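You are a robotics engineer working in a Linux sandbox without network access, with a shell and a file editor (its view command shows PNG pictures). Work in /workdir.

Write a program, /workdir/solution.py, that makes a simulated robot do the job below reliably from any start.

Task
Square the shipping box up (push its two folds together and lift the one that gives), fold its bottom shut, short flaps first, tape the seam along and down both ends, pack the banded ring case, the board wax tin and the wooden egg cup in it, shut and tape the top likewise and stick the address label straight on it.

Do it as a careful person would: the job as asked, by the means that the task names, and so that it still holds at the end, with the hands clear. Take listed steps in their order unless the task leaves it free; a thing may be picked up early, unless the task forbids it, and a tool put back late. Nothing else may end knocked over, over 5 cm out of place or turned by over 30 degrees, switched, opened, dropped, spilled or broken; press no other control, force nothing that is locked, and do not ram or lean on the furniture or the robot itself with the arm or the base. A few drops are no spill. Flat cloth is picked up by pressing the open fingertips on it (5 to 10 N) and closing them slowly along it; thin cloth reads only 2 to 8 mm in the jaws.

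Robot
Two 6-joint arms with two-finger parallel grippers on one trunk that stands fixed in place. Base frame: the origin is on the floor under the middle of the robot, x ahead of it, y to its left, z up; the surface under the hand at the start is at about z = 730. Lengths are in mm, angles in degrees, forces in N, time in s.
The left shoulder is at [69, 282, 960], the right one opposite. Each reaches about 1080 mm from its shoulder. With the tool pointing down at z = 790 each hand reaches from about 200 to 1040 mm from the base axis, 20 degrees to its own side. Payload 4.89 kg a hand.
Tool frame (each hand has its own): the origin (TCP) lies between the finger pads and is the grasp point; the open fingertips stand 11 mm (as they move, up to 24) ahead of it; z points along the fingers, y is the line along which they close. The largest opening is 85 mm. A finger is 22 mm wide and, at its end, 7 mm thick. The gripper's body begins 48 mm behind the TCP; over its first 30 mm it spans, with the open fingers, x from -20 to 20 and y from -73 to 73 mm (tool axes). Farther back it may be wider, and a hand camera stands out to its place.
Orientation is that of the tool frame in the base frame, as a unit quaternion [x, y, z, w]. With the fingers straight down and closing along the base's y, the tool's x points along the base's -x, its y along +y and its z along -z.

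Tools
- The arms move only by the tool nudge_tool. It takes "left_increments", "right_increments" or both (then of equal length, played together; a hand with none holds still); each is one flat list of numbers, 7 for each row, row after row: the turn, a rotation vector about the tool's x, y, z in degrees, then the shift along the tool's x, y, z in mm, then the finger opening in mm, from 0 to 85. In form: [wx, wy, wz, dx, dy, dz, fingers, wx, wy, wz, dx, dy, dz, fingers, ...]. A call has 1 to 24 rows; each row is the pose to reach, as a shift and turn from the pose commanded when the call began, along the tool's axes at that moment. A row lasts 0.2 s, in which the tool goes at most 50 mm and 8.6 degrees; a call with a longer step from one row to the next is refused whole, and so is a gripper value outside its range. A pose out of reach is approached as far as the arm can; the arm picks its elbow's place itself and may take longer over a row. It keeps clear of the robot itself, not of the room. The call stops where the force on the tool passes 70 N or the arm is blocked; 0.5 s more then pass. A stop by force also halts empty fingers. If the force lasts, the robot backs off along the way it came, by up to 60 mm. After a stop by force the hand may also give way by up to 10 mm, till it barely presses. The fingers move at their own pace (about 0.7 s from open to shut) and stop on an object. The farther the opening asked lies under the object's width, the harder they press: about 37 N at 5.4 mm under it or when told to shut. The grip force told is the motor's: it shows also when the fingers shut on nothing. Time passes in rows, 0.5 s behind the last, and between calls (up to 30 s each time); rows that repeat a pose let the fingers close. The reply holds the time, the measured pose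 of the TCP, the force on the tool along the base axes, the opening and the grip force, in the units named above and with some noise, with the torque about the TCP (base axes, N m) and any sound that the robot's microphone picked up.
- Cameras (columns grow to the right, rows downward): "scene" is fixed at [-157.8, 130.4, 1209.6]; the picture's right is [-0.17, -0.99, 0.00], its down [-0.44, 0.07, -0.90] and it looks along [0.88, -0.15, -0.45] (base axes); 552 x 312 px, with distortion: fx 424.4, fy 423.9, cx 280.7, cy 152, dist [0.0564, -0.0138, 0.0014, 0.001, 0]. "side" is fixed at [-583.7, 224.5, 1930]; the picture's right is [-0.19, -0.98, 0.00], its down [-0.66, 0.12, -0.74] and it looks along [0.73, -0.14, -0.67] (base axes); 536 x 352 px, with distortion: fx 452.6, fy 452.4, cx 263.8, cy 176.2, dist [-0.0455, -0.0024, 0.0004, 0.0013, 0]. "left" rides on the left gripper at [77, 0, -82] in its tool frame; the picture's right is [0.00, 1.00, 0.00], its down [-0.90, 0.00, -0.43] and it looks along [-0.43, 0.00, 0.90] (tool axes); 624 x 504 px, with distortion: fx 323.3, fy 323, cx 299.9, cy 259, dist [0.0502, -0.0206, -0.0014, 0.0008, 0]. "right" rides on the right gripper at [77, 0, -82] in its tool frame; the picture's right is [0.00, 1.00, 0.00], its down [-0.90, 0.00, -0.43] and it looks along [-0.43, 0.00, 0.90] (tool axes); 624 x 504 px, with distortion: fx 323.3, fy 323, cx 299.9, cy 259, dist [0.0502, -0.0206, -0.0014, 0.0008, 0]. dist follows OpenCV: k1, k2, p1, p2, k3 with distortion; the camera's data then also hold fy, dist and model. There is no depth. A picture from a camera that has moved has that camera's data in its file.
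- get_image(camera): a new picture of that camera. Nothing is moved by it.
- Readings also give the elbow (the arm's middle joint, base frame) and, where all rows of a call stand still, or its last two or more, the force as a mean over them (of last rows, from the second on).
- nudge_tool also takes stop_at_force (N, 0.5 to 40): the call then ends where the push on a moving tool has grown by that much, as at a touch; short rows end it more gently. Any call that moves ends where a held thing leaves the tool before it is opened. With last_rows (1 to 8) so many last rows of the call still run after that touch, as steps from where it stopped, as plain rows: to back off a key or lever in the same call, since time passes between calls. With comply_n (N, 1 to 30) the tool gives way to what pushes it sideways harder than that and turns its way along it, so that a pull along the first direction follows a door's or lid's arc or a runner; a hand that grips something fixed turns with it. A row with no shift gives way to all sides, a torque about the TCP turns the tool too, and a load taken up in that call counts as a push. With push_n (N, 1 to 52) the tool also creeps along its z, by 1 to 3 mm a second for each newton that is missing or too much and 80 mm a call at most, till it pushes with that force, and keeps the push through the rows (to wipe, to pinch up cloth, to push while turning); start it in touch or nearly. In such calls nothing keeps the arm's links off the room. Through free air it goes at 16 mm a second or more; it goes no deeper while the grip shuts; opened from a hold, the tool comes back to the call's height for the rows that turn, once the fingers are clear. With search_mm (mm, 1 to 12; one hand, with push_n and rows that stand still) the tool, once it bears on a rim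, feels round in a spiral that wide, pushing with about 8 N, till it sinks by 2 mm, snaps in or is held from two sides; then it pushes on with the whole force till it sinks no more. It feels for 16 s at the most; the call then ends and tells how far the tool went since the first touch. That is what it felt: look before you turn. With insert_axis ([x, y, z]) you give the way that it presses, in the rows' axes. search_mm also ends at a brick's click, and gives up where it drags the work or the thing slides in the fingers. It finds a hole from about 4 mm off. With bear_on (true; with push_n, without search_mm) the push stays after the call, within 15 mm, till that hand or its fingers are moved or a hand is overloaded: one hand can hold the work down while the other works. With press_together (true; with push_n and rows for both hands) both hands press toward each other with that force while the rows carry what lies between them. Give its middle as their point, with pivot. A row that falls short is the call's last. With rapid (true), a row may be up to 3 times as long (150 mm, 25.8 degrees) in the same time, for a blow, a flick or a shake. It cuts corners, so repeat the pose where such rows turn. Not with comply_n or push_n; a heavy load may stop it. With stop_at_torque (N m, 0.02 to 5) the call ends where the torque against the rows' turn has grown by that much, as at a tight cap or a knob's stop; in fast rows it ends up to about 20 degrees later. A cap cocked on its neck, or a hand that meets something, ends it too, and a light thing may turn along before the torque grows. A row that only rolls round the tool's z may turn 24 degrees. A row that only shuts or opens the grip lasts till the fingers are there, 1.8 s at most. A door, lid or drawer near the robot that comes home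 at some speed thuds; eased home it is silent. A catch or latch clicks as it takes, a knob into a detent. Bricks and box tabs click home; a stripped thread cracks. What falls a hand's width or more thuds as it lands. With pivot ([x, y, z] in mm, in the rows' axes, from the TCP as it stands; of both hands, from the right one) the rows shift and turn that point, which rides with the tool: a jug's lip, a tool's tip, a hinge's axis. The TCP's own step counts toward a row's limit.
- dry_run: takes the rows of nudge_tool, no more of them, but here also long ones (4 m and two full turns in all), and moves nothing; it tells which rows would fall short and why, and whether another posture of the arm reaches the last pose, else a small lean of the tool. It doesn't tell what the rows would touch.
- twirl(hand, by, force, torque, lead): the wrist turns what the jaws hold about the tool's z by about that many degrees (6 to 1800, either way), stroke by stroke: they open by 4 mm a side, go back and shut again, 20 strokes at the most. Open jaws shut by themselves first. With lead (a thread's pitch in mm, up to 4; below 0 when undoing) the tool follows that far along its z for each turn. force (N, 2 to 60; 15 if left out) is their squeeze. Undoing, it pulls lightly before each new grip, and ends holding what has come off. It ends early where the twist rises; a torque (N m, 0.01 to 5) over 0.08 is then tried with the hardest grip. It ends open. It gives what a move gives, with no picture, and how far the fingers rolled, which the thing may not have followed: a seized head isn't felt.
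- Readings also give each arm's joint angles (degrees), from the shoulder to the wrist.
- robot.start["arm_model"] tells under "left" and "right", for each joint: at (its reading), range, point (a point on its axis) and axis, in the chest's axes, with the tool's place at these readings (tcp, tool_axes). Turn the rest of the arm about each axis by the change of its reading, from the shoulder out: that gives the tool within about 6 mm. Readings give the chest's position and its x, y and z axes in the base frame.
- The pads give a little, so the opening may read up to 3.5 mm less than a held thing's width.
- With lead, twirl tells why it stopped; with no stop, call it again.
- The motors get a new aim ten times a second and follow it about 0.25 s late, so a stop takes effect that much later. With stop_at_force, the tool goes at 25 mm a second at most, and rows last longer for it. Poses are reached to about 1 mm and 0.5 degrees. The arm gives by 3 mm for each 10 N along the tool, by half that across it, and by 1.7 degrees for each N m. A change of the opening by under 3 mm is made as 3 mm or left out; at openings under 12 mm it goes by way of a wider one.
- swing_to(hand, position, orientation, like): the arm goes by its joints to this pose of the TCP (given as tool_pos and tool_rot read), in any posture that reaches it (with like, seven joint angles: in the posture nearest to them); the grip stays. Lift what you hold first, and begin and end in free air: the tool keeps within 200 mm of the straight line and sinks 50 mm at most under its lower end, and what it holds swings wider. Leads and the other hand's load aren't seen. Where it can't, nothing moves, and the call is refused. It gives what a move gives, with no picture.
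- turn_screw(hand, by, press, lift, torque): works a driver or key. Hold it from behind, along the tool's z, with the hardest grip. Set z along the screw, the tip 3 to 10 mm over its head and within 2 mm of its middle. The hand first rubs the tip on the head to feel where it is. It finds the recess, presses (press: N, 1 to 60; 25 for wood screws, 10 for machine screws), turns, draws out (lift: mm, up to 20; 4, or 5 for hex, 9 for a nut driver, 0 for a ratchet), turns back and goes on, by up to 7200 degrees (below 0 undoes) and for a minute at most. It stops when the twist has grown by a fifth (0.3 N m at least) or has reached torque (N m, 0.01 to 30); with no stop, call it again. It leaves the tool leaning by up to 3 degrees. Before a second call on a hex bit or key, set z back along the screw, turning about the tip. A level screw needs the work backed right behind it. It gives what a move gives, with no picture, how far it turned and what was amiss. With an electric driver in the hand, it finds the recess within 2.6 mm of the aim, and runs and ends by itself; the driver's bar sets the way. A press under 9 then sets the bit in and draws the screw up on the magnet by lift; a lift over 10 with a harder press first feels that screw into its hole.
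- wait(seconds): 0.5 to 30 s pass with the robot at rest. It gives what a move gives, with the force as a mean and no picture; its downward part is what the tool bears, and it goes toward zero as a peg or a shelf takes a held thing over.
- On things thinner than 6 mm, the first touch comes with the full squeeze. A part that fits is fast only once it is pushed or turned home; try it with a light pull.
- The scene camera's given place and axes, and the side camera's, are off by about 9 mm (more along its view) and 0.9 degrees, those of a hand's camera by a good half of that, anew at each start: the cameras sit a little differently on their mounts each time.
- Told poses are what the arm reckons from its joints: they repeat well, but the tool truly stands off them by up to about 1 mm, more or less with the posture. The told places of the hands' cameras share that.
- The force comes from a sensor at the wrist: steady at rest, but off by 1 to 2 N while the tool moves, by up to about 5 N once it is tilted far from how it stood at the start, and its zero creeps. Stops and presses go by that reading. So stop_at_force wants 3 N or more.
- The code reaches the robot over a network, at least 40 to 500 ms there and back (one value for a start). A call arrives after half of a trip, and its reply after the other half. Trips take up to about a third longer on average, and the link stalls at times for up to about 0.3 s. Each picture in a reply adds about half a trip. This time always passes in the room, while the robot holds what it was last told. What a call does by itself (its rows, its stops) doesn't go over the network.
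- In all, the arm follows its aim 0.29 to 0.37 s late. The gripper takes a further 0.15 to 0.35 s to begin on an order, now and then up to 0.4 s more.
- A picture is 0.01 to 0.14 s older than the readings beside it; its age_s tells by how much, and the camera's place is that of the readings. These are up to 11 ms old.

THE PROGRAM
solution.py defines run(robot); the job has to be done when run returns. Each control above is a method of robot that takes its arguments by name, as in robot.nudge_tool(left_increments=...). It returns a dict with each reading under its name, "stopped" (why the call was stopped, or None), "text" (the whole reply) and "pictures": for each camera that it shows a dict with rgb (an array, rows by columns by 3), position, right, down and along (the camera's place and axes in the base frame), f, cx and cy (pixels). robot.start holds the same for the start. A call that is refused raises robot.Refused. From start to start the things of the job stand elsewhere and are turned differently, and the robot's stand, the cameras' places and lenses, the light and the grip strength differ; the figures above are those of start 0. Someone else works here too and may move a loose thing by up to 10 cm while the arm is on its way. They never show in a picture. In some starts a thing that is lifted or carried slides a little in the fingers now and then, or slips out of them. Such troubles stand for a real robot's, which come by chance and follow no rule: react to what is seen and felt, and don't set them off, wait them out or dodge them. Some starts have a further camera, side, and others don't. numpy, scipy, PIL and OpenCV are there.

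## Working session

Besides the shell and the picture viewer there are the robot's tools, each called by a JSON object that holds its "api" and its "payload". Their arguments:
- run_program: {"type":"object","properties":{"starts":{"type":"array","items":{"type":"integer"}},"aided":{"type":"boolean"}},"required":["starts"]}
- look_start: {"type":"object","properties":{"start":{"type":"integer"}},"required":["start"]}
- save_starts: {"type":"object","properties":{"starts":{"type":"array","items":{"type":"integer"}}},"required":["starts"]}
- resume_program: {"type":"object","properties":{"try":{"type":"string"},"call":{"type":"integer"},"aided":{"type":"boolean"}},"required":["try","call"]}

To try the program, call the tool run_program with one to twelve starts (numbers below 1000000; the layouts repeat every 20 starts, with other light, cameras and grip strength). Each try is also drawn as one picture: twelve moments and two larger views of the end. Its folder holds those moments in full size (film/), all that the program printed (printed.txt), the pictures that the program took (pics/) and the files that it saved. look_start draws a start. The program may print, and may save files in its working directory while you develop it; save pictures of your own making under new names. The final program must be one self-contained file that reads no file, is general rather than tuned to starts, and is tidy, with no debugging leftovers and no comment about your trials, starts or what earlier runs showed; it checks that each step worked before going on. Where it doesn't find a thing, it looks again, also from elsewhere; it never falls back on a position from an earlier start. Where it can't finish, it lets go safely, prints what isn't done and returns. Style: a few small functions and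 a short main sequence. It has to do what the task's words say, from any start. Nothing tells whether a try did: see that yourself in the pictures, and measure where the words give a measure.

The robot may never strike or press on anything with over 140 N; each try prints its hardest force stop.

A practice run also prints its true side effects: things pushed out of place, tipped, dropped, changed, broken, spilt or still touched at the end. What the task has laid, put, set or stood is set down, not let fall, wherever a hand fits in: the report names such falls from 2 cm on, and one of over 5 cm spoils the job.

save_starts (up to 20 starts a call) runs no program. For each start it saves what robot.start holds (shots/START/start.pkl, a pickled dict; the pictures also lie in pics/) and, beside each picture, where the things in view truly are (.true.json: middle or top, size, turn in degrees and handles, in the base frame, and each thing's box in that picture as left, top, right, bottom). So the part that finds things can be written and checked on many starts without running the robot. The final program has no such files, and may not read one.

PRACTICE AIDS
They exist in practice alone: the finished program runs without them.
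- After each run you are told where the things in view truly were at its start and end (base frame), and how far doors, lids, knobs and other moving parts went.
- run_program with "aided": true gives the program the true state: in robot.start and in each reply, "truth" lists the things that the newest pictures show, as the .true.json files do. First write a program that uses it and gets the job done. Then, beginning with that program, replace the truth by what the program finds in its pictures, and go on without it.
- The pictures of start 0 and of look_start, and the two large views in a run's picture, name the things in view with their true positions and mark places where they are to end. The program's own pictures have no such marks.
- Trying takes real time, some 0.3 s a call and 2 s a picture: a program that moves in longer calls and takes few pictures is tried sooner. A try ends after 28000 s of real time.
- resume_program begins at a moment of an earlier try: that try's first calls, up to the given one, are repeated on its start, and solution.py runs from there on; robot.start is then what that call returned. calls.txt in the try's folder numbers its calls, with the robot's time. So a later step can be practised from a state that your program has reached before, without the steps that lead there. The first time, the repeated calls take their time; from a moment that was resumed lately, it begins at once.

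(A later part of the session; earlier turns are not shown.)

```bash
cd /workdir && cat dev/p2.py
```

```text
# ---------------------------------------------------------------- vision

def oblong(x0, x1, y0, y1):
    return np.array([x0 + 1j * y0, x1 + 1j * y0, x1 + 1j * y1, x0 + 1j * y1, x0 + 1j * y0])


def ring(radius, centre=0j):
    return centre + radius * np.exp(2j * np.pi * np.arange(33) / 32)


# How well logarithmic colours match, from 0 to 1 once clipped.
TINTS = {
    "green": lambda r, g, b: (2 * g - r - b) / 0.08,
    "brown": lambda r, g, b: np.minimum((r - b - 0.1) / 0.15, (0.45 - r + g) / 0.1),
    "red": lambda r, g, b: (r - g - 0.12) / 0.15,
    "pale": lambda r, g, b: np.minimum((g - 4.4) / 0.4, (0.45 - r + b) / 0.15),
}

# Per shape: the outline's height in the thing's frame, how far to search in degrees,
# the tint inside its first line, and the lines as complex numbers.
SHAPES = {
    "bench": (0, 20, "green", [np.array([-400 + 250j, -400, 400, 400 + 250j])]),
    "flat box": (11, 180, "brown", [np.array([-157 - 108.5j, -30 - 108.5j, -30 - 112j, 158 - 112j, 158 + 112j, -30 + 112j,
                                              -30 + 108.5j, -157 + 108.5j, -157 - 108.5j]),
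                                    *[oblong(-32.5, -28, y, y + 62) for y in (-107, 45)] * 2]),
    "lying box": (68, 30, "brown", [oblong(-94, 94, -112, 112)]),
    "open box": (110, 30, "brown", [oblong(-97, 97, -67, 67)]),
    "shut box": (47, 20, "brown", [oblong(-97, 97, -68.5, 68.5)]),
    "ring case": (38, 90, "brown", [oblong(-12.5, 12.5, -25, 25), oblong(-38, 38, -25, 25)]),
    "wax tin": (29, 0, "pale", [ring(28)]),
    "egg cup": (41, 0, "red", [ring(23), ring(20.5)]),
    "label": (76, 50, "pale", [oblong(-80, 80, -31, 31)]),
    "tape gun": (55, 50, "red", [ring(37, 35 + 8.5j), ring(54, 35 + 8.5j), *[ring(12, 143.5 - 51.5j)] * 2]),
    "hub": (55, 0, "red", [ring(37), ring(54)]),
}
FOUND = 0.42
EYE = np.array([77.0, 0.0, -82.0])


def mount(offsets):
    T = shift(*offsets[:3])
    T[:3, :3] = Rotation.from_rotvec(offsets[3:], degrees=True).as_matrix()
    return T


class Shot:
    """A hand camera's picture; `offsets` is that camera's mounting error."""

    def __init__(self, picture, hand_pose, opening, offsets):
        self.rgb, self.offsets = picture["rgb"], offsets
        self.told = shift(*picture["position"])
        self.told[:3, :3] = Rotation.from_matrix(np.column_stack([picture[k] for k in ("right", "down", "along")])).as_matrix()
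        self.lens = np.array([[picture["f"], 0, picture["cx"]], [0, picture.get("fy", picture["f"]), picture["cy"]], [0, 0, 1]])
        self.dist = np.array(picture.get("dist", np.zeros(5)), float)
        self.glare = np.log(np.percentile(self.rgb[..., 0], 99.9) + 10) - 0.07  # from here on, red is washed out
        self.clear = np.ones(self.rgb.shape[:2], np.float32)
        for s in (-1, 1):
            finger = [(x, s * y, z) for x in (-16, 16) for y, z in (
                (opening / 2 - 4, 3 + fingertips(opening)), (opening / 2 + 12, 3 + fingertips(opening)), (opening / 2 + 38, -22),
                (opening / 2 - 6, -30), (0, -48), (75, -48))]
            cv2.fillConvexPoly(self.clear, cv2.convexHull(self.pixels(apply(hand_pose, finger)).astype(np.int32)), 0)

    def pixels(self, points):
        p = apply(inv(self.told @ mount(self.offsets)), points)
        x, y = (np.clip(p[..., i] / np.maximum(p[..., 2], 1), -1.5, 1.5) for i in (0, 1))
        (k1, k2, p1, p2, k3), r = self.dist, x * x + y * y
        gain = 1 + r * (k1 + r * (k2 + r * k3))
        x, y = x * gain + 2 * p1 * x * y + p2 * (r + 2 * x * x), y * gain + 2 * p2 * x * y + p1 * (r + 2 * y * y)
        return np.stack([x, y], -1) * self.lens.diagonal()[:2] + self.lens[:2, 2]

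    def rays(self, pixels):
        xy = cv2.undistortPoints(np.float64(pixels)[:, None], self.lens, self.dist)[:, 0]
        rays = np.column_stack([xy, np.ones(len(xy))])
        return rays / np.linalg.norm(rays, axis=1, keepdims=True)

    def colours(self, frame, xs, ys):
        """Logarithmic colours on a grid in a frame's plane, and where the picture shows them."""
        x, y = np.meshgrid(xs, ys)
        uv = self.pixels(apply(frame, np.stack([x, y, 0 * x], -1))).astype(np.float32)
        rgb = cv2.remap(self.rgb, uv, None, cv2.INTER_LINEAR, borderMode=cv2.BORDER_REPLICATE)
        return np.log(rgb + np.float32(10)), cv2.remap(self.clear, uv, None, cv2.INTER_NEAREST)


def calibrate(shots):
    """Sets a camera's mounting error so that the rays to features that two pictures share meet."""
    sift, seen, pairs = cv2.SIFT_create(contrastThreshold=0.008), [], []
    for shot in shots:
        keys, marks = sift.detectAndCompute(cv2.cvtColor(shot.rgb, cv2.COLOR_RGB2GRAY), np.uint8(shot.clear))
        seen.append((shot.told, shot.rays(np.array([k.pt for k in keys]) - 0.25), marks))
    for (A, u, a), (B, v, b) in combinations(seen, 2):
        same = [m for m, other in cv2.BFMatcher().knnMatch(a, b, k=2) if m.distance < 0.8 * other.distance]
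        pairs.append((A, u[[m.queryIdx for m in same]], B, v[[m.trainIdx for m in same]]))

    def misses(offsets):
        result = [offsets * [0.06, 0.06, 0.06, 0.6, 0.6, 0.6]]
        for A, u, B, v in pairs:
            A, B = A @ mount(offsets), B @ mount(offsets)
            u, v, base = u @ A[:3, :3].T, v @ B[:3, :3].T, B[:3, 3] - A[:3, 3]
            normal = np.cross(u, v)
            spread = np.hypot(np.linalg.norm(np.cross(base, u), axis=1), np.linalg.norm(np.cross(base, v), axis=1))
            result.append(shots[0].lens[0, 0] * (normal @ base) / np.maximum(spread, 20))
        return np.concatenate(result)

    offsets = shots[0].offsets
    for scale in (4, 1.5, 0.5):
        offsets[:] = least_squares(misses, offsets, loss="arctan", f_scale=scale).x


def features(shots, frame, xs, ys, tint, blur):
    """Edge directions (as doubled angles) and match of tint on a grid, as a mean over the pictures."""
    total, count = 0.0, 0.0
    for shot in shots:
        colours, clear = shot.colours(frame, xs, ys)
        colours = cv2.GaussianBlur(colours, None, blur)
        gx, gy = (cv2.Sobel(colours, -1, *d) * blur / 8 for d in ((1, 0), (0, 1)))
        power = (gx * gx + gy * gy).mean(-1)
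        scale = power + 0.025 * np.sqrt(power) + 1e-9
        match = np.clip(TINTS[tint](*cv2.split(colours)), colours[..., 0] > shot.glare, 1)
        total = total + clear[..., None] * np.dstack([(gx * gx - gy * gy).mean(-1) / scale, 2 * (gx * gy).mean(-1) / scale, match - 1])
        count = count + clear[..., None]
    return total / np.maximum(count, 1)


def template(lines, yaw, grain, half):
    """What `features` should show of an outline turned by yaw."""
    lines = [line * np.exp(1j * np.radians(yaw)) / grain + half * (1 + 1j) for line in lines]
    edges = np.zeros((2 * half + 1,) * 2, complex)
    for a, b in (pair for line in lines for pair in zip(line, line[1:])):
        points = np.linspace(a, b, int(abs(b - a)) + 2)
        np.add.at(edges, (np.int32(points.imag + 0.5), np.int32(points.real + 0.5)), -(b - a) ** 2 / abs(b - a) / len(points))
    inside = cv2.fillPoly(np.zeros(edges.shape), [np.int32(np.column_stack([lines[0].real, lines[0].imag]) + 0.5)], 1)
    inside -= cv2.erode(inside, np.ones((int(50 / grain),) * 2), borderValue=0)
    edges /= sum(np.abs(np.diff(line)).sum() for line in lines)
    return np.float32(np.dstack([edges.real, edges.imag, 0.4 * inside / inside.sum()]))


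def match(name, shots, guess, reach, skew=0.0):
    """The best pose for a shape within `reach` mm of a guess, and its score up to 1."""
    height, swing, tint, lines = SHAPES[name]
    lines = [line - sin(skew) * line.imag for line in lines]
    size = max(np.abs(line).max() for line in lines)
    grain = max(1.0, size / 200)
    xs, ys = (np.arange(-r - size - 20, r + size + 21, grain) for r in np.broadcast_to(reach, 2))
    blur = 1.6 if name == "open box" else 1.0  # its rim shows the corrugation
    field = features(shots, guess @ shift(z=height), xs, ys, tint, blur)
    origin, yaw = np.array([xs[0], ys[0]]), 0.0
    for pool in (4, 2, 1)[0 if size > 100 else 1:]:
        half, step = int(size / grain / pool) + 2, np.degrees(grain * pool / size)
        view = cv2.resize(field, None, fx=1 / pool, fy=1 / pool, interpolation=cv2.INTER_AREA)
        scores = ((cv2.minMaxLoc(cv2.matchTemplate(view, template(lines, a, grain * pool, half), cv2.TM_CCORR))[1::2], a)
                  for a in yaw + step * np.arange(-(swing // step), swing // step + 1))
        (score, corner), yaw = max(scores)
        centre = (np.array(corner) + half + 0.5) * pool - 0.5
        position, swing = origin + centre * grain, min(swing, 2 * step)
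        low = np.maximum(np.int32(centre) - (half + 3) * pool, 0)
        high = low + 2 * (half + 3) * pool + 1
        field, origin = field[low[1]:high[1], low[0]:high[0]], origin + low * grain
    return guess @ place(*position, 0, yaw), score


def overhead(eye, side, lean=-14.0):
    """Tool pose that puts the hand's camera at a point, looking about straight down."""
    T = tool((0, 0, 0), lean, side)
    return shift(*(eye - apply(T, EYE))) @ T


class Bot(Arms):
    """The arms, their cameras, and where things were last seen."""

    def __init__(self, robot):
        super().__init__(robot)
        self.offsets = {h: np.zeros(6) for h in HANDS}
        self.places = {}
        self.skew = 0.0  # how far the box's end walls stand off square, seen from above

    def shot(self, hand):
        self.reply = {**self.reply, **self.robot.get_image(camera=hand)}
        return Shot(self.reply["pictures"][hand], self.pose(hand), self.width(hand), self.offsets[hand])

    def look(self, hand, target, offset):
        """Brings a camera to an offset from a point and aims it there, turned as suits the arm."""
        eye, now = np.add(target, offset), joints(hand, self.aim[hand])
        sight = place(*eye, np.degrees(np.arctan2(offset[1], offset[0]))) @ turn("y", np.degrees(np.arccos(unit(offset)[2])) + 180)
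        views = [raised(hand, sight @ turn("z", roll) @ turn("y", 14) @ shift(*-EYE), 0) for roll in range(0, 360, 20)]
        self.fly(opening=85, **{hand: max(views, key=lambda T: 10 * min(margin(hand, T), 10) - np.abs(joints(hand, T) - now).max()
                                          - np.linalg.norm(apply(T, EYE) - eye))})

    def look_down(self, hand, frame):
        self.look(hand, frame[:3, 3], (0, 0, max(360, 1130 - frame[2, 3])))

    def see(self, name, hand, guess, reach=110):
        """A shape's pose in a new picture, or None."""
        pose, score = match(name, [self.shot(hand)], guess, reach, self.skew if "box" in name else 0.0)
        return pose if score > FOUND else None

    def locate(self, name, hand):
        """Finds a thing again: from where the hand is, from above its last place, or along the bench."""
        guess = self.places[name]
        pose = self.see(name, hand, guess)
        spots = [apply(self.places["bench"], (x, 180, 0))[:2] for x in (-260, 0, 260)]
        for x, y in [guess[:2, 3]] + sorted(spots, key=lambda p: np.linalg.norm(p - guess[:2, 3])):
            if pose is None:
                spot = place(x, y, guess[2, 3], yaw_of(guess))
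                self.look_down(hand, spot)
                pose = self.see(name, hand, spot, 220)
        if pose is None:
            raise Trouble(f"the {name} was not found")
        self.places[name] = pose
        return pose

    def find(self, name, hand):
        """Finds a thing from above."""
        self.look_down(hand, self.places[name])
        return self.locate(name, hand)
```

```bash
cd /workdir && sed -n 1,330p dev/p3.py
```

```text
# ---------------------------------------------------------------- finding room

# Blocks that a thing fills in its frame: from x, to x, from y, to y, top.
BLOCKS = {
    "bench": [(-400, 400, 390, 600, 60), (-400, 400, 415, 600, 130), (-400, 400, 450, 600, 200), (-400, 400, 485, 600, 265)],
    "flat box": [(-160, 160, -112, 112, 11)],
    "open box": [(-99, 99, -69, 69, 112)],
    "ring case": [(-38, 38, -25, 25, 37)],
    "wax tin": [(-26, 26, -26, 26, 28)],
    "egg cup": [(-22, 22, -22, 22, 40)],
    "label": [(-57, 62, -60, 60, 76), (-80, 80, -31, 31, 76)],
    "tape gun": [(-154, -20, -30, -9, 43), (-12, 82, -40, 57, 57), (82, 154, -63, -10, 57)],
}
WORK = shift(6, 106)  # on the bench: where the flat box is squared up


def gap(points, frame, blocks):
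    """The least distance from points to blocks."""
    p = apply(inv(frame), points)
    return min(np.linalg.norm(np.maximum(0, np.maximum((x0, y0, -200) - p, p - (x1, y1, top))), axis=-1).min()
               for x0, x1, y0, y1, top in blocks)


def clearance(bot, points, apart_from):
    """The least distance from points to the things on the bench."""
    return min(gap(points, T, BLOCKS[name]) for name, T in bot.places.items() if name in BLOCKS and name != apart_from)


def hull(T, opening):
    """Points on the gripper and its camera."""
    side = np.linspace((opening / 2 + 8, fingertips(opening)), (opening / 2 + 12, -12), 3).tolist()
    side += np.linspace((opening / 2 + 35, -28), (62 + 0.12 * opening, -80), 3).tolist()
    points = [(x, s * y, z) for x, s, (y, z) in product((-12, 0, 12), (-1, 1), side)]
    return apply(T, points + [(x, y, -86) for x, y in product((-58, 65, 98), (-20, 20))])


def ease(bot, hand, T, opening, apart_from=None):
    """How freely a hand can take a pose: the least of its clearance and thrice its joints' margin."""
    wrist = [link[:3, 3] for link in links(hand, joints(hand, T))[:3]] + [apply(T, (0, 0, -150))]
    return min(3 * margin(hand, T), clearance(bot, hull(T, opening), apart_from), clearance(bot, wrist, apart_from) - 55)


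def station(bot):
    """Where the box is shut and packed: near the bench's edge, and turned so that the arms pass each other."""
    bench = bot.places["bench"]
    return bench @ place(-75 - 1.4 * max(0.0, bench[0, 3] - 660), 98, 0, 12)


def work_room(bot, point):
    """How far a point is from the space that the box and the hands need before packing."""
    work = bot.places["bench"] @ WORK
    flat = bot.places.get("flat box", work)
    sweep = [shift(*s * (work - flat)[:3, 3]) @ flat for s in np.linspace(0, 1, 5)]
    return min(np.linalg.norm(point - work[:3, 3]) - 205,
               np.linalg.norm(point - station(bot)[:3, 3]) - 150,
               gap(point, bot.places["tape gun"], [(-110, -20, -88, 49, 0)]),
               *(gap(point, T, BLOCKS["flat box"]) for T in sweep))


def survey(bot):
    """Calibrates the hand cameras and finds the bench and everything on it."""
    views = {"left": [((560, 130, 1130), 180, -8), ((580, 60, 1130), 100, -25), ((500, 140, 1130), 260, -25), ((440, 90, 1130), 170, 8)],
             "right": [((700, -230, 1130), 180, -5), ((710, -300, 1130), 100, -25), ((620, -90, 1130), 260, -25), ((560, -150, 1130), 200, 10)]}
    bot.rest(*HANDS)
    shots = []
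    for hand in HANDS:
        for view in views[hand]:
            bot.fly(**{hand: overhead(*view)})
            shots.append(bot.shot(hand))
        calibrate(shots[-len(views[hand]):])
        bot.rest(hand)
    bench, score = match("bench", shots, place(600, -200, TABLE, -45), 250)
    if score < 0.25:
        raise Trouble("the bench was not found")
    bot.places["bench"] = bench
    areas = {"flat box": (place(0, 200, 0), (250, 180)), "label": (place(-250, 300, 0, 90), 150),
             "tape gun": (place(280, 250, 0, 100), 140), **{name: (place(0, 210, 0), (380, 190)) for name in GOODS}}
    for name, (middle, reach) in areas.items():
        bot.places[name], score = match(name, shots, bench @ middle, reach)
        if score < FOUND:
            hand = "left" if bot.places[name][1, 3] > 0 else "right"
            bot.locate(name, hand)
            bot.rest(hand)


# ---------------------------------------------------------------- the goods

# Width in the jaws, height, radius, the hand that packs it, its lean, and the grip's pose in the box.
# The jaws go in along the box and tilted, as the gripper is as wide as the opening.
GOODS = {
    "ring case": (50, 37, 45, "right", -19, place(44, -7, 13.6, -50) @ turn("x", 13)),
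    "wax tin": (56, 28, 28, "left", -20, place(-45, 27, 22.3, 117) @ turn("x", 13)),
    "egg cup": (46, 40, 23, "left", -13, place(-24, -34, 5, -105)),
}


def other(hand):
    return HANDS[hand == "left"]


def holds(bot, hand, width):
    """Whether the jaws are kept apart by a thing of about that width."""
    return bot.opening[hand] + 0.8 < bot.width(hand) and -4 < bot.width(hand) - width < 2


def best_grip(bot, name, packing):
    """The roomiest way to take a thing: its merit, the hand, the jaws' bearing and lean, and the width."""
    width, height, _, hand, lean, _ = GOODS[name]
    ways = [(side, width) for side in range(0, 360, 180 if name == "ring case" else 15)]
    if name == "ring case" and not packing:
        ways += [(90, 76), (270, 76)]
    grips = []
    for hand, lean, (side, width) in product([hand] if packing else HANDS, [lean] if packing else (-20, 0, 15), ways):
        T = bot.places[name] @ tool((0, 0, height - 12), lean, side, width)
        merit = min(15, *(ease(bot, hand, shift(z=z) @ T, min(85, width + 20), name) for z in (0, 110)))
        grips.append((merit + min(margin(hand, T), 60) / 30 - abs(joints(hand, T)[5]) / 100 - width / 20, hand, side, lean, width))
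    return max(grips)


def pick(bot, name, packing):
    """Takes a thing up; returns the hand, the tool's pose relative to the thing's foot, and the width."""
    for _ in range(6):
        _, hand, side, lean, width = best_grip(bot, name, packing)
        grip = tool((0, 0, GOODS[name][1] - 12), lean, 0, width)
        expected = bot.places[name]
        bot.rest(other(hand))
        bot.fly(opening=min(85, width + 20), **{hand: raised(hand, shift(z=150) @ expected @ turn("z", side) @ grip, 0)})
        found = bot.locate(name, hand)
        T = found @ turn("z", side) @ grip
        if max(apart(found, expected)) > 8 or apart(bot.aim[hand], T)[0] > 200:
            continue
        bot.move(**{hand: shift(z=50) @ T}, step=25)
        if not bot.move(**{hand: T}, step=6, touch=8):
            bot.move(**{hand: T}, opening=width - 4)
            if holds(bot, hand, width):
                bot.move(**{hand: shift(z=60) @ T}, step=12)
            if holds(bot, hand, width):
                return hand, grip, width
        bot.move(**{hand: bot.aim[hand]}, opening=min(85, width + 20))
    raise Trouble(f"the {name} could not be taken")


def put(bot, name, hand, T, width, height, depth):
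    """Carries a thing to the tool pose T, feeling its way down the last `depth` mm; tells whether it got there."""
    bot.fly(height, step=30, **{hand: shift(z=depth) @ T})
    if not holds(bot, hand, width):
        return False
    bot.move(**{hand: shift(z=-1) @ T}, step=5, touch=5)
    if (bot.pose(hand) - T)[2, 3] > 25:
        raise Trouble(f"the {name} met something on its way down")
    bot.move(**{hand: bot.aim[hand]}, opening=min(85, width + 6))
    bot.move(**{hand: shift(z=depth) @ T}, step=10)
    return True


def park(bot, name):
    """Moves a thing to a free spot, where it is out of the way and easy to take."""
    bench, (_, _, radius, packer, *_) = bot.places["bench"], GOODS[name]
    spots = [apply(bench, (x, y, 0)) for x in range(-385 + radius, 386 - radius, 15) for y in range(15 + radius, 380, 15)]
    spots.sort(key=lambda p: apply(inv(bench), p) @ (0.02, 0.03, 0)
               - min(clearance(bot, p, name) - radius, work_room(bot, p) - radius + 25, 45))
    for _ in range(4):
        hand, grip, width = pick(bot, name, packing=False)
        spot = next(p for p in spots if min(margin(h, tool(p + (0, 0, 130), 10, 180)) for h in (hand, packer)) > 0)
        T = max((place(*spot, yaw) @ grip for yaw in range(0, 360, 15)),
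                key=lambda T: min(ease(bot, hand, T, width + 10, name), 20) - apart(T, bot.aim[hand])[1] / 30)
        if put(bot, name, hand, T, width, 880, 35):
            bot.places[name] = T @ inv(grip) @ turn("z", 90 if width == 76 else 0)
        bot.move(**{hand: raised(hand, bot.aim[hand], 900)})
        if np.linalg.norm(bot.locate(name, hand)[:3, 3] - spot) < 20:
            return
    raise Trouble(f"the {name} could not be moved out of the way")


def make_room(bot):
    """Moves goods that lie where the box will be worked on, the easiest to take first."""
    names = [name for name in GOODS if work_room(bot, bot.places[name][:3, 3]) < GOODS[name][2] + 5]
    while names:
        names.sort(key=lambda name: best_grip(bot, name, False)[0])
        park(bot, names.pop())


def inside(bot, name, hand):
    """Whether a thing lies at its place in the box."""
    box = bot.places["open box"]
    goal = box @ shift(z=-47) @ GOODS[name][5]
    bot.look_down(hand, goal)
    return match(name, [bot.shot(hand)], place(*goal[:2, 3], TABLE + 7, yaw_of(goal)), 35)[1] > 0.3


def pack(bot):
    for name, (*_, hand, _, goal) in GOODS.items():
        for attempt in range(4):
            if best_grip(bot, name, True)[0] < 3:
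                park(bot, name)
            bot.rest(other(hand))
            box = bot.find("open box", hand)
            _, grip, width = pick(bot, name, packing=True)
            if put(bot, name, hand, box @ shift(z=-47) @ goal @ grip, width, 950, 165) and inside(bot, name, hand):
                del bot.places[name]
                break
            bot.locate(name, hand)
        else:
            raise Trouble(f"the {name} did not get into the box")


# ---------------------------------------------------------------- setting the box up

def drag_flat(bot, flat, goal):
    """Slides the flat box under the right hand's fingertips."""
    T = tool(flat[:3, 3] + (0, 0, 11), 0, 180, 85)
    bot.fly(opening=85, right=shift(z=25) @ T)
    bot.move(right=shift(z=-5) @ T, step=5)
    T = shift(*1.06 * (goal - flat)[:3, 3]) @ T
    bot.move(right=[shift(z=-5) @ T, shift(z=30) @ T], step=10)


def turn_flat(bot, flat, angle):
    """Turns the flat box between the fingertips, by as much of the angle as the arms can go."""
    first, last = (-140, -30) if angle > 0 else (-30, -140)
    quarter = min(range(0, 360, 90), key=lambda a: np.sign(angle) * (yaw_of(flat) + a - first) % 360)
    frame, half = flat @ turn("z", quarter), 111 if quarter % 180 else 159
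    angle = np.sign(angle) * min(abs(angle), abs(last - yaw_of(frame)))
    beside = lambda off, z: tool((half + off, 0, z), 0, 0, 85, edge=-11)
    bot.fly(opening=85, **ends(frame, beside(10, 40)))
    bot.move(step=6, **ends(frame, beside(10, 3), beside(1.5, 3)))
    frames = [frame @ turn("z", a) for a in np.linspace(0, angle, 12)]
    bot.move(step=12, swing=5, **{h: [ends(F, beside(1.5, 3))[h][0] for F in frames] for h in HANDS})
    bot.move(step=12, **ends(frames[-1], beside(10, 3), beside(10, 40)))


def align_flat(bot):
    """Brings the flat box to the work place, its bottom flaps toward the bench's edge."""
    goal = bot.places["bench"] @ WORK
    for _ in range(10):
        bot.rest("left")
        flat = bot.find("flat box", "right")
        make_room(bot)
        bot.rest("left")
        angle = wrap(yaw_of(goal) - yaw_of(flat))
        if apart(flat, goal)[0] > 12:
            drag_flat(bot, flat, goal)
            bot.places["flat box"] = place(*goal[:3, 3], yaw_of(flat))
        elif abs(angle) > 6:
            turn_flat(bot, flat, angle)
        else:
            return flat
    raise Trouble("the flat box could not be lined up")


def raise_fold(bot, flat, push):
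    """Pushes the folds together, `push` mm further than they yield, and swings the right one up."""
    left = lambda x, z=2, lean=0: flat @ tool((x, 0, z), lean, 180, 40)
    right = lambda x, z: flat @ tool((x, 0, z), 0, 0, 40)
    bot.fly(opening=40, left=left(-180, 40), right=right(180, 40))
    bot.move(step=6, left=[left(-180), left(-174)], right=[right(180, 2.5), right(174, 2.5)])
    arc = [(0, 1), (4, 1), (7, 0.9), (12, 0.65), (20, 0.45), (30, 0.3), (40, 0.15)]
    bot.move(step=2.5, left=[left(-174 + share * push / 2) for _, share in arc],
             right=[right(37 + 130 * cos(a) - share * push / 2, max(2.5, 130 * sin(a) - 3 - 0.2 * a)) for a, share in arc])
    if np.linalg.norm(bot.feel("right")) > 25:
        bot.move(step=3, left=left(-174), right=[right(150, 65), right(175, 2.5)])
        return False
    bot.move(left=left(-173, 6, 22), swing=4)
    bot.move(step=8, right=[right(37 + 130 * cos(a), 130 * sin(a) - 15) for a in range(45, 96, 10)] + [right(75, 120), right(200, 90)])
    bot.move(step=20, left=left(-200, 100, 22))
    return True


def overfold(bot, flat):
    """Holds the lowest flap down and folds the walls on as far as they go, so that they spring back to square."""
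    pin = lambda y, z: flat @ tool((-105, y, z), 60, -90, roll=180)
    wall = lambda a: flat @ tool((41 + 120 * cos(a) + 3 * sin(a), 0, 120 * sin(a) + 3 - 3 * cos(a)) if a >= 100
                                 else (45 + 130 * cos(a), 0, 130 * sin(a) - 10), 0, 0, 70)
    beside = {"left": flat @ tool((-230, -70, 130), 22, 180), "right": flat @ tool((200, 0, 150), 0, 0, 70)}
    bot.fly(880, opening=70, right=beside["right"])
    bot.fly(880, opening=0, left=[beside["left"], pin(-170, 80), pin(-150, 40), pin(-98, 20)])
    if not bot.move(left=pin(-98, -3), step=2, touch=5):
        raise Trouble("the lowest flap was not felt")
    bot.move(left=shift(z=-3) @ bot.aim["left"])
    bot.move(step=20, right=flat @ tool((180, 0, 75), 0, 0, 70))
    bot.move(step=12, right=[wall(a) for a in range(35, 126, 5)])
    folded = bot.move(step=2, touch=5, right=[wall(a) for a in range(130, 146, 5)])
    bot.move(step=12, right=[wall(a) for a in range(125, 69, -5)] + [beside["right"]])
    bot.move(step=12, left=[pin(-98, 15), pin(-150, 40)])
    bot.move(left=[pin(-170, 80), beside["left"]])
    bot.rest("left")
    return folded


def find_opened(bot, flat):
    """Finds the opened box by its upper wall; returns its frame as a flat box, and how far its walls lean."""
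    bot.look_down("right", flat @ shift(-45, 0, 70))
    shots = [bot.shot("right")]
    (top, score), lean = max(((match("lying box", shots, flat @ shift(130 * sin(a) - 65, 0, 130 * cos(a) - 64), 110), a)
                              for a in (7, 30, 45)), key=lambda found: found[0][1])
    if score < FOUND:
        raise Trouble("the opened box was not found")
    return top @ shift(65 - 130 * sin(lean), 0, 64 - 130 * cos(lean)), lean


def square_up(bot):
    for push in (28, 33, 36):
        flat = align_flat(bot)
        if raise_fold(bot, flat, push):
            break
    else:
        raise Trouble("the fold did not give")
    del bot.places["flat box"]
    for _ in range(3):
        folded = overfold(bot, flat)
        flat, lean = find_opened(bot, flat)
        if folded and lean < 20:
            bot.places["lying box"] = flat @ shift(-57, 0, 66)
            return
    raise Trouble("the box did not stay square")


def clamp(box, lean, *gaps, z=0.0):
    """Waypoints with the fingertips these gaps off the two end walls."""
    return ends(shift(z=z) @ box @ turn("x", lean), *(tool((98.5 + g, 0, 0), 26, 0, 50, edge=-11) for g in gaps))


def carry(bot, box, lean, way):
    """Takes the box between the hands, through the poses of the way, and lets go at the last."""
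    bot.fly(opening=50, **clamp(box, lean, 30, z=90))
    if bot.move(step=5, touch=12, **clamp(box, lean, 30)):
        raise Trouble("a hand met something beside the box")
    loose = bot.feel("left") - bot.feel("right")
    for squeeze in (2, 4, 6):
        bot.move(step=6, **clamp(box, lean, -squeeze))
```

```bash
cd /workdir && sed -n 331,800p dev/p3.py
```

```text
        if abs((bot.feel("left") - bot.feel("right") - loose) @ box[:3, 0]) > 10:
            break
    else:
        raise Trouble("the box was not felt between the hands")
    hold = {h: inv(box) @ bot.aim[h] for h in HANDS}
    bot.move(step=15, swing=6, **{h: [T @ hold[h] for T in finely(box, *way[:-1], shift(z=12) @ way[-1])] for h in HANDS})
    bot.move(step=4, **{h: way[-1] @ hold[h] for h in HANDS})
    bot.move(step=6, **{h: way[-1] @ inv(box) @ p[0] for h, p in clamp(box, lean, 30).items()})


def tip_over(bot, box, height):
    """Tips the box a quarter turn about its long axis, the near side going up; its middle ends at that height."""
    def merit(*poses):
        return min(30, *(ease(bot, h, T, 50) for pose in poses for h, p in clamp(pose, 55, 0, 30).items() for T in p))

    way = lambda spot: [spot @ shift(z=z) @ turn("x", -a) for z, a in ((140, 0), (140, 45), (140, 90), (height, 90))]
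    spots = [place(*apply(bot.places["bench"], (x, y, 0)), yaw)
             for x, y, yaw in product(range(-105, 71, 35), (100, 78), (-52, -60, -68, -76))]
    goal = max(spots, key=lambda spot: merit(*way(spot)) - abs(yaw_of(spot) + 64) / 10 - apart(spot, box)[0] / 100)
    start = max([box] + [spot @ shift(z=box[2, 3] - TABLE) for spot in spots],
                key=lambda T: merit(T, shift(z=90) @ T, *finely(T, way(goal)[0])) + 10 * (T is box) - apart(T, goal)[0] / 100)
    if start is not box:
        carry(bot, box, 0, [shift(z=12) @ box, start])
    carry(bot, start, 55, [shift(z=25) @ start, *way(goal)])
    return goal @ shift(z=height)


def line_up(bot, box):
    """Sets the open box down at the station."""
    goal = station(bot) @ shift(z=box[2, 3] - TABLE)
    carry(bot, box, 0, [shift(z=12) @ box, shift(z=2) @ goal])
    bot.rest("left")
    bot.places["open box"] = goal
    bot.find("open box", "right")


def stand_bottom_up(bot):
    bot.skew = -2.6
    line_up(bot, tip_over(bot, bot.places.pop("lying box"), 111.5))


def turn_upright(bot):
    bot.skew = -bot.skew
    bot.places["lying box"] = tip_over(bot, bot.places.pop("shut box"), 68.5)
    line_up(bot, shift(z=-2) @ tip_over(bot, bot.places.pop("lying box"), 49))


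# ---------------------------------------------------------------- flaps

def flap_point(hinge, angle, radius, off):
    """A point off the outer face of a flap folded in by an angle, as its distance from the middle and its height."""
    return hinge[0] - radius * sin(angle) + off * cos(angle), hinge[1] + radius * cos(angle) + off * sin(angle)


def fold_short_flaps(bot, box):
    """Creases both short flaps well past level, then centres the box again."""
    def finger(angle, off=0):
        lean = min(35, 20 + angle / 6)
        x, z = flap_point((97, 42), angle, 42, off + 1.5 + 11 * abs(cos(angle + lean)))
        return tool((x, 0, z), lean)

    bot.fly(opening=0, **ends(box, finger(0, 25)))
    bot.move(step=8, **ends(box, *map(finger, (*range(0, 129, 8), *range(110, 29, -20))), finger(0, 25)))
    bot.move(opening=50, **clamp(box, 0, 25))
    bot.move(step=6, **clamp(box, 0, -2, -2, 25))


def far_flap(box, angle, off=0):
    """The left hand's pose on the far long flap; once that is level, the hand lies on the near one as well."""
    y, z = flap_point((67, 45.5), angle, 40, off + 1.5)
    return box @ tool((45, 25 - y, z), 15, 0, 50, edge=11)


def hold_shut(bot, box, first):
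    """Folds the far long flap on from a first angle, and holds both long flaps down."""
    bot.fly(box[2, 3] + 200, opening=50, left=shift(z=70) @ far_flap(box, first, 15))
    bot.move(left=far_flap(box, first, 15), step=15)
    free = bot.feel("left")
    bot.move(left=[far_flap(box, a) for a in range(first, 91, 5)] + [shift(z=-11) @ far_flap(box, 90)], step=6)
    if not 10 < (bot.feel("left") - free)[2] < 40:
        raise Trouble("the long flaps were not felt to lie flat")


def fold_long_flaps(bot, box):
    """Folds the long flaps over the short ones and leaves the left hand holding both down."""
    def near(angle, z):
        y, height = flap_point((67, 45.5), angle, np.interp(angle, (20, 55, 90), (65, 64, 48)),
                               1.5 + 11 * max(0, -cos(angle + min(35, 12 + 0.46 * angle))))
        return box @ tool((-45, y, height + z), min(35, 12 + 0.46 * angle), 90)

    over_short = lambda z: box @ tool((0, -32, z), 5, -90, 85)
    bot.opening["left"] = 85
    bot.fly(box[2, 3] + 165, left=over_short(170), right=near(0, 40))
    bot.move(opening=0, right=near(0, 10))
    if not bot.move(right=near(0, -10), step=2, touch=4):
        raise Trouble("the edge of the long flap was not felt")
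    bot.move(right=shift(z=-3) @ bot.aim["right"])
    bot.move(left=over_short(80), step=20)
    bot.move(left=over_short(18), step=8)
    bot.move(right=[near(a, np.interp(a, (0, 30, 65, 90), (-4, -2.5, -2.5, -5))) for a in range(0, 91, 5)], step=6)
    bot.move(left=over_short(150), step=15)
    hold_shut(bot, box, 0)
    bot.move(right=[shift(z=15) @ bot.aim["right"], box @ shift(-60, 100, 100) @ inv(box) @ bot.aim["right"]], step=15)


# ---------------------------------------------------------------- tape

GUN_WIDTH = 25
GUN_GRIP = tool((-50, -19.5, 30), 50, 180, roll=180) @ shift(z=fingertips(0))
# The tool's pose relative to the roller's middle, with the gun upright and travelling along x.
ROLLER_GRIP = np.array([[0, -1, 0, 0], [0, 0, 1, 0], [-1, 0, 0, 0], [0, 0, 0, 1.0]]) @ shift(-141.5, 50.5, -27) @ GUN_GRIP


def hub_shift(bot, gun):
    """How far the gun's hub lies off its place at that pose of the gun, as a shift in the gun's frame, or None."""
    expected = gun @ shift(35, 8.5)
    seen = bot.see("hub", "right", expected, 50)
    return None if seen is None else inv(expected) @ seen


def gun_is_at(bot, gun):
    moved = hub_shift(bot, gun)
    return moved is not None and np.linalg.norm(moved[:3, 3]) < 6


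def take_gun(bot):
    """Takes the gun by the top of its handle; if that is too far, first draws it nearer by the handle's end."""
    for _ in range(8):
        gun = bot.find("tape gun", "right")
        back = next((b for b in (0, 20, 40) if margin("right", gun @ shift(-b) @ GUN_GRIP) > 0), 60)
        T = gun @ shift(-back) @ GUN_GRIP
        bot.fly(880, opening=50, right=[raised("right", shift(z=z) @ T, 0) for z in (130, 45)])
        if not gun_is_at(bot, gun):
            continue
        if not bot.move(right=T, step=6, touch=10):
            bot.move(right=T, opening=0)
            if back:
                bot.places["tape gun"] = shift(-0.7 * back) @ gun
                bot.move(right=shift(-0.7 * back) @ T, step=6)
            elif holds(bot, "right", GUN_WIDTH):
                bot.move(right=raised("right", shift(z=100) @ T, 0), step=15)
                if holds(bot, "right", GUN_WIDTH):
                    return
        bot.move(right=bot.aim["right"], opening=50)
    raise Trouble("the tape gun could not be taken")


def return_gun(bot):
    """Lays the gun back where it was taken, however it has slid in the jaws."""
    if holds(bot, "right", GUN_WIDTH):
        T = bot.places["tape gun"] @ GUN_GRIP
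        bot.fly(step=25, right=raised("right", shift(z=120) @ T, 0))
        slid = hub_shift(bot, bot.pose("right") @ inv(GUN_GRIP))
        if slid is not None:
            T = bot.places["tape gun"] @ inv(slid) @ GUN_GRIP
        bot.move(right=raised("right", shift(z=50) @ T, 0), step=15)
        bot.move(right=T, step=4, touch=8)
        bot.move(right=bot.aim["right"], opening=50)
        bot.move(right=raised("right", shift(z=80) @ T, 0), step=20)


class Roller:
    """Guides the gun's roller round the box; a place is (x, z, lean of the gun, lean of the face's normal)."""

    def __init__(self, bot, box):
        self.bot, self.box, self.grip, self.out, self.zero = bot, box, ROLLER_GRIP, 0.0, np.zeros(3)

    def pose(self, x, z, lean, normal, force=0.0):
        """The tool pose that presses with a force, allowing for the give of the arm and the grip."""
        push = force * np.array([sin(normal - 7), cos(normal - 7)])
        along, across = np.array([sin(lean - 9), cos(lean - 9)]), np.array([cos(lean - 9), -sin(lean - 9)])
        dx, dz = self.out * np.array([sin(normal), cos(normal)]) - 0.4 * (push @ along) * along - 1.6 * (push @ across) * across
        return self.box @ shift(x, 0, z) @ turn("z", self.bot.skew * abs(sin(normal))) @ shift(dx, -3, dz) @ turn("y", lean) @ self.grip

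    def roll(self, force, *places, step=4.0):
        self.bot.move(right=[self.pose(*p, force) for p in places], step=step, swing=4)

    def land(self, force, x, z, lean, normal):
        """Comes down on a face until the force is felt; returns the tool's pose in the box's frame."""
        give = 0.4 + 1.2 * sin(normal - lean + 9) ** 2
        for wanted in [3.0] + [force] * 6:
            self.roll(wanted, (x, z, lean, normal), step=3)
            excess = (self.bot.feel("right") - self.zero) @ self.box[:3, :3] @ (sin(normal), 0, cos(normal)) - wanted
            self.out += give * np.clip(excess, -6, 6)
            if wanted == force and abs(excess) < 1.2:
                return inv(self.box) @ self.bot.pose("right")
        raise Trouble("the roller did not find the box")


def fetch_gun(bot, roller):
    """Brings the gun before the box's first end; if it has slipped on the way, takes it anew."""
    for _ in range(4):
        take_gun(bot)
        bot.fly(step=25, right=[roller.pose(-170, 90, -20, -90), roller.pose(-140, -12, -25, -90)])
        if holds(bot, "right", GUN_WIDTH) and gun_is_at(bot, bot.pose("right") @ inv(GUN_GRIP)):
            roller.zero = bot.feel("right")
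            return
        return_gun(bot)
    raise Trouble("the tape gun keeps slipping")


def lay_tape(bot, box):
    """Rolls one strip up the first end, along the seam and down the other end, and cuts it off."""
    roller = Roller(bot, box)
    aside = lambda z: box @ tool((0, -56, z), 40, -90, 85, edge=11)
    fetch_gun(bot, roller)
    at_wall = roller.land(7, -110.5, -12, -25, -90)
    roller.roll(7, (-110.5, 42, -25, -90), *[(-97.5 + 13 * sin(a), 45 + 14 * cos(a), 5 + a / 3, a) for a in range(-90, -9, 10)])
    roller.out = 0.0
    on_top = roller.land(10, -94, 59, 8, 0)
    roller.roll(10, (-70, 59, 8, 0))
    bot.move(left=shift(z=10) @ bot.aim["left"], step=4)
    bot.move(left=[shift(z=20) @ bot.aim["left"], aside(75)], opening=85, step=20)
    bot.move(left=aside(37), step=5)
    roller.roll(10, (20, 59, 8, 0), (94, 59, 30, 0), step=7)
    # The two touches tell how long the gun is in the hand and where the box stands along its length.
    roller.grip, roller.out = shift(z=(on_top @ inv(roller.grip))[2, 3] - 59) @ roller.grip, 0.0
    roller.box = box @ shift((at_wall @ inv(roller.grip))[0, 3] + 110.5)
    roller.roll(4, *[(97.5 + 13 * sin(a), 45.5 + 13.5 * cos(a), 30 + 0.37 * a, a) for a in range(10, 91, 10)])
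    roller.land(7, 110.5, 41, 63, 90)
    roller.roll(7, (110.5, -12, 63, 90))
    roller.roll(0, (135, -12, 63, 90), (225, -12, 55, 90), step=7)
    bot.move(left=[aside(60), aside(90)], step=10)
    bot.move(left=box @ tool((170, -130, 110), 35, -60, 85), step=20)
    bot.rest("left")
    return_gun(bot)


def taped(bot, box):
    """Whether tape shows all along the seam and well down both ends: it is more orange than the card beside it."""
    def contrast(shot, frame, xs):
        ys = np.arange(-60.0, 61, 2)
        colours = shot.colours(frame, xs, ys)[0]
        orange = colours[..., 0] - colours[..., 2]
        return orange[abs(ys) < 10].mean(0) - orange[abs(ys) > 42].mean(0) + 0.15 * (colours[..., 0].mean(0) > shot.glare)

    seam, legs = [], []
    for hand, end in (("right", -1), ("left", 1)):
        bot.look(hand, apply(box, (98 * end, 0, 15)), box[:3, :3] @ (170 * end, 60, 175))
        shot = bot.shot(hand)
        seam.append(contrast(shot, box @ shift(z=47), np.arange(-85.0, 86, 10)))
        legs.append(contrast(shot, box @ shift(98.5 * end) @ turn("y", -90), np.arange(8.0, 41, 8)))
    bot.rest("left")
    return min(np.max(seam, 0).min(), np.min(legs)) > 0.15


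def seal(bot):
    """Shuts the upper end of the box and tapes it."""
    box = bot.places.pop("open box") @ turn("z", 180)
    fold_short_flaps(bot, box)
    fold_long_flaps(bot, box)
    for _ in range(3):
        bot.look("right", box[:3, 3], box[:3, :3] @ (-170, 60, 300))
        box = bot.see("shut box", "right", box, 40)
        if box is None:
            raise Trouble("the flaps do not look shut")
        lay_tape(bot, box)
        if taped(bot, box):
            bot.places["shut box"] = box @ turn("z", 180)
            bot.find("shut box", "right")
            return
        hold_shut(bot, box, 45)
    raise Trouble("the tape did not hold")


# ---------------------------------------------------------------- label

def peel_label(bot):
    """Pinches the label's free end and peels it off the feeder."""
    tab = lambda x, z: bot.places["label"] @ tool((x, 0, 75 + z), 50, 180, 0, 90)
    for _ in range(3):
        bot.look_down("left", bot.places["label"] @ shift(-70))
        bot.locate("label", "left")
        bot.fly(opening=40, left=[tab(-140, 110), tab(-100, 32)])
        bot.move(left=tab(-64, 6), step=8)
        bot.move(left=tab(-64, 6), opening=0)
        bot.move(left=tab(-52, 35), step=3)
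        bot.move(left=[tab(-26, 96), tab(-40, 190)], step=8)
        if bot.see("label", "left", bot.places["label"], 20) is None:
            return
    raise Trouble("the label did not come off the feeder")


def stick_label(bot):
    """Lays the label along the far top flap, beside the seam, and presses it on."""
    top = bot.find("shut box", "right") @ shift(0, 32, 47)
    bot.rest("right")
    peel_label(bot)
    held = lambda x, z: top @ tool((x, 0, z), 50, 180, 0, 90)
    press = lambda x, z: top @ tool((x, 0, z), 15, 0, 36, edge=-11)
    bot.move(left=held(15, 170), step=20, swing=5)
    bot.move(left=[held(16, 135), held(16, 126)] + [held(80 - 144 * cos(a), 144 * sin(a)) for a in (52, 42, 32, 22, 12, 3)], step=5)
    bot.fly(opening=36, right=press(68, 30))
    bot.move(right=[press(x, z) for x in (68, 40, 12) for z in (10, -4, -4, -4, 10)][:-1], step=5)
    bot.move(left=held(-64, 7), opening=20)
    bot.move(left=held(-91, 16), step=3)
    bot.move(left=[held(-150, 100), held(-200, 200)], opening=85)
    bot.move(right=[press(12, 12)] + [press(x, z) for x in (-15, -42, -70) for z in (12, -4, -4, -4, 12)], step=6)
    bot.rest("left")
    bot.look_down("right", top @ shift(z=-60))
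    label = bot.see("label", "right", top @ shift(z=-76), 30)
    if label is None or abs(wrap(yaw_of(label) - yaw_of(top))) > 6:
        raise Trouble("the label does not lie straight")


# ---------------------------------------------------------------- the job

def let_go(bot):
    """Sets down what the hands hold and takes them clear."""
    for hand in HANDS:
        try:
            bot.aim[hand] = bot.pose(hand)
            if bot.width(hand) > 15 and bot.opening[hand] < bot.width(hand) - 1:
                bot.move(**{hand: shift(z=TABLE + 25 - bot.aim[hand][2, 3]) @ bot.aim[hand]}, step=5, touch=5)
                bot.move(**{hand: bot.aim[hand]}, opening=min(85, bot.width(hand) + 8))
            bot.move(**{hand: shift(z=40) @ bot.aim[hand]}, step=8)
            bot.rest(hand)
        except (Trouble, bot.robot.Refused) as trouble:
            print(f"The {hand} hand could not be taken clear: {trouble}")


STEPS = [
    ("find the things", survey),
    ("square the box up", square_up),
    ("stand it bottom up", stand_bottom_up),
    ("shut and tape its bottom", seal),
    ("turn it upright", turn_upright),
    ("pack the goods", pack),
    ("shut and tape its top", seal),
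    ("stick the label on", stick_label),
]


def run(robot):
    bot = Bot(robot)
    for done, (_, step) in enumerate(STEPS):
        try:
            step(bot)
        except (Trouble, robot.Refused) as trouble:
            let_go(bot)
            print(f"Stopped: {trouble}. Not done: {', '.join(name for name, _ in STEPS[done:])}.")
            return
    bot.rest(*HANDS)
    print("The box is packed, taped and labelled.")
```

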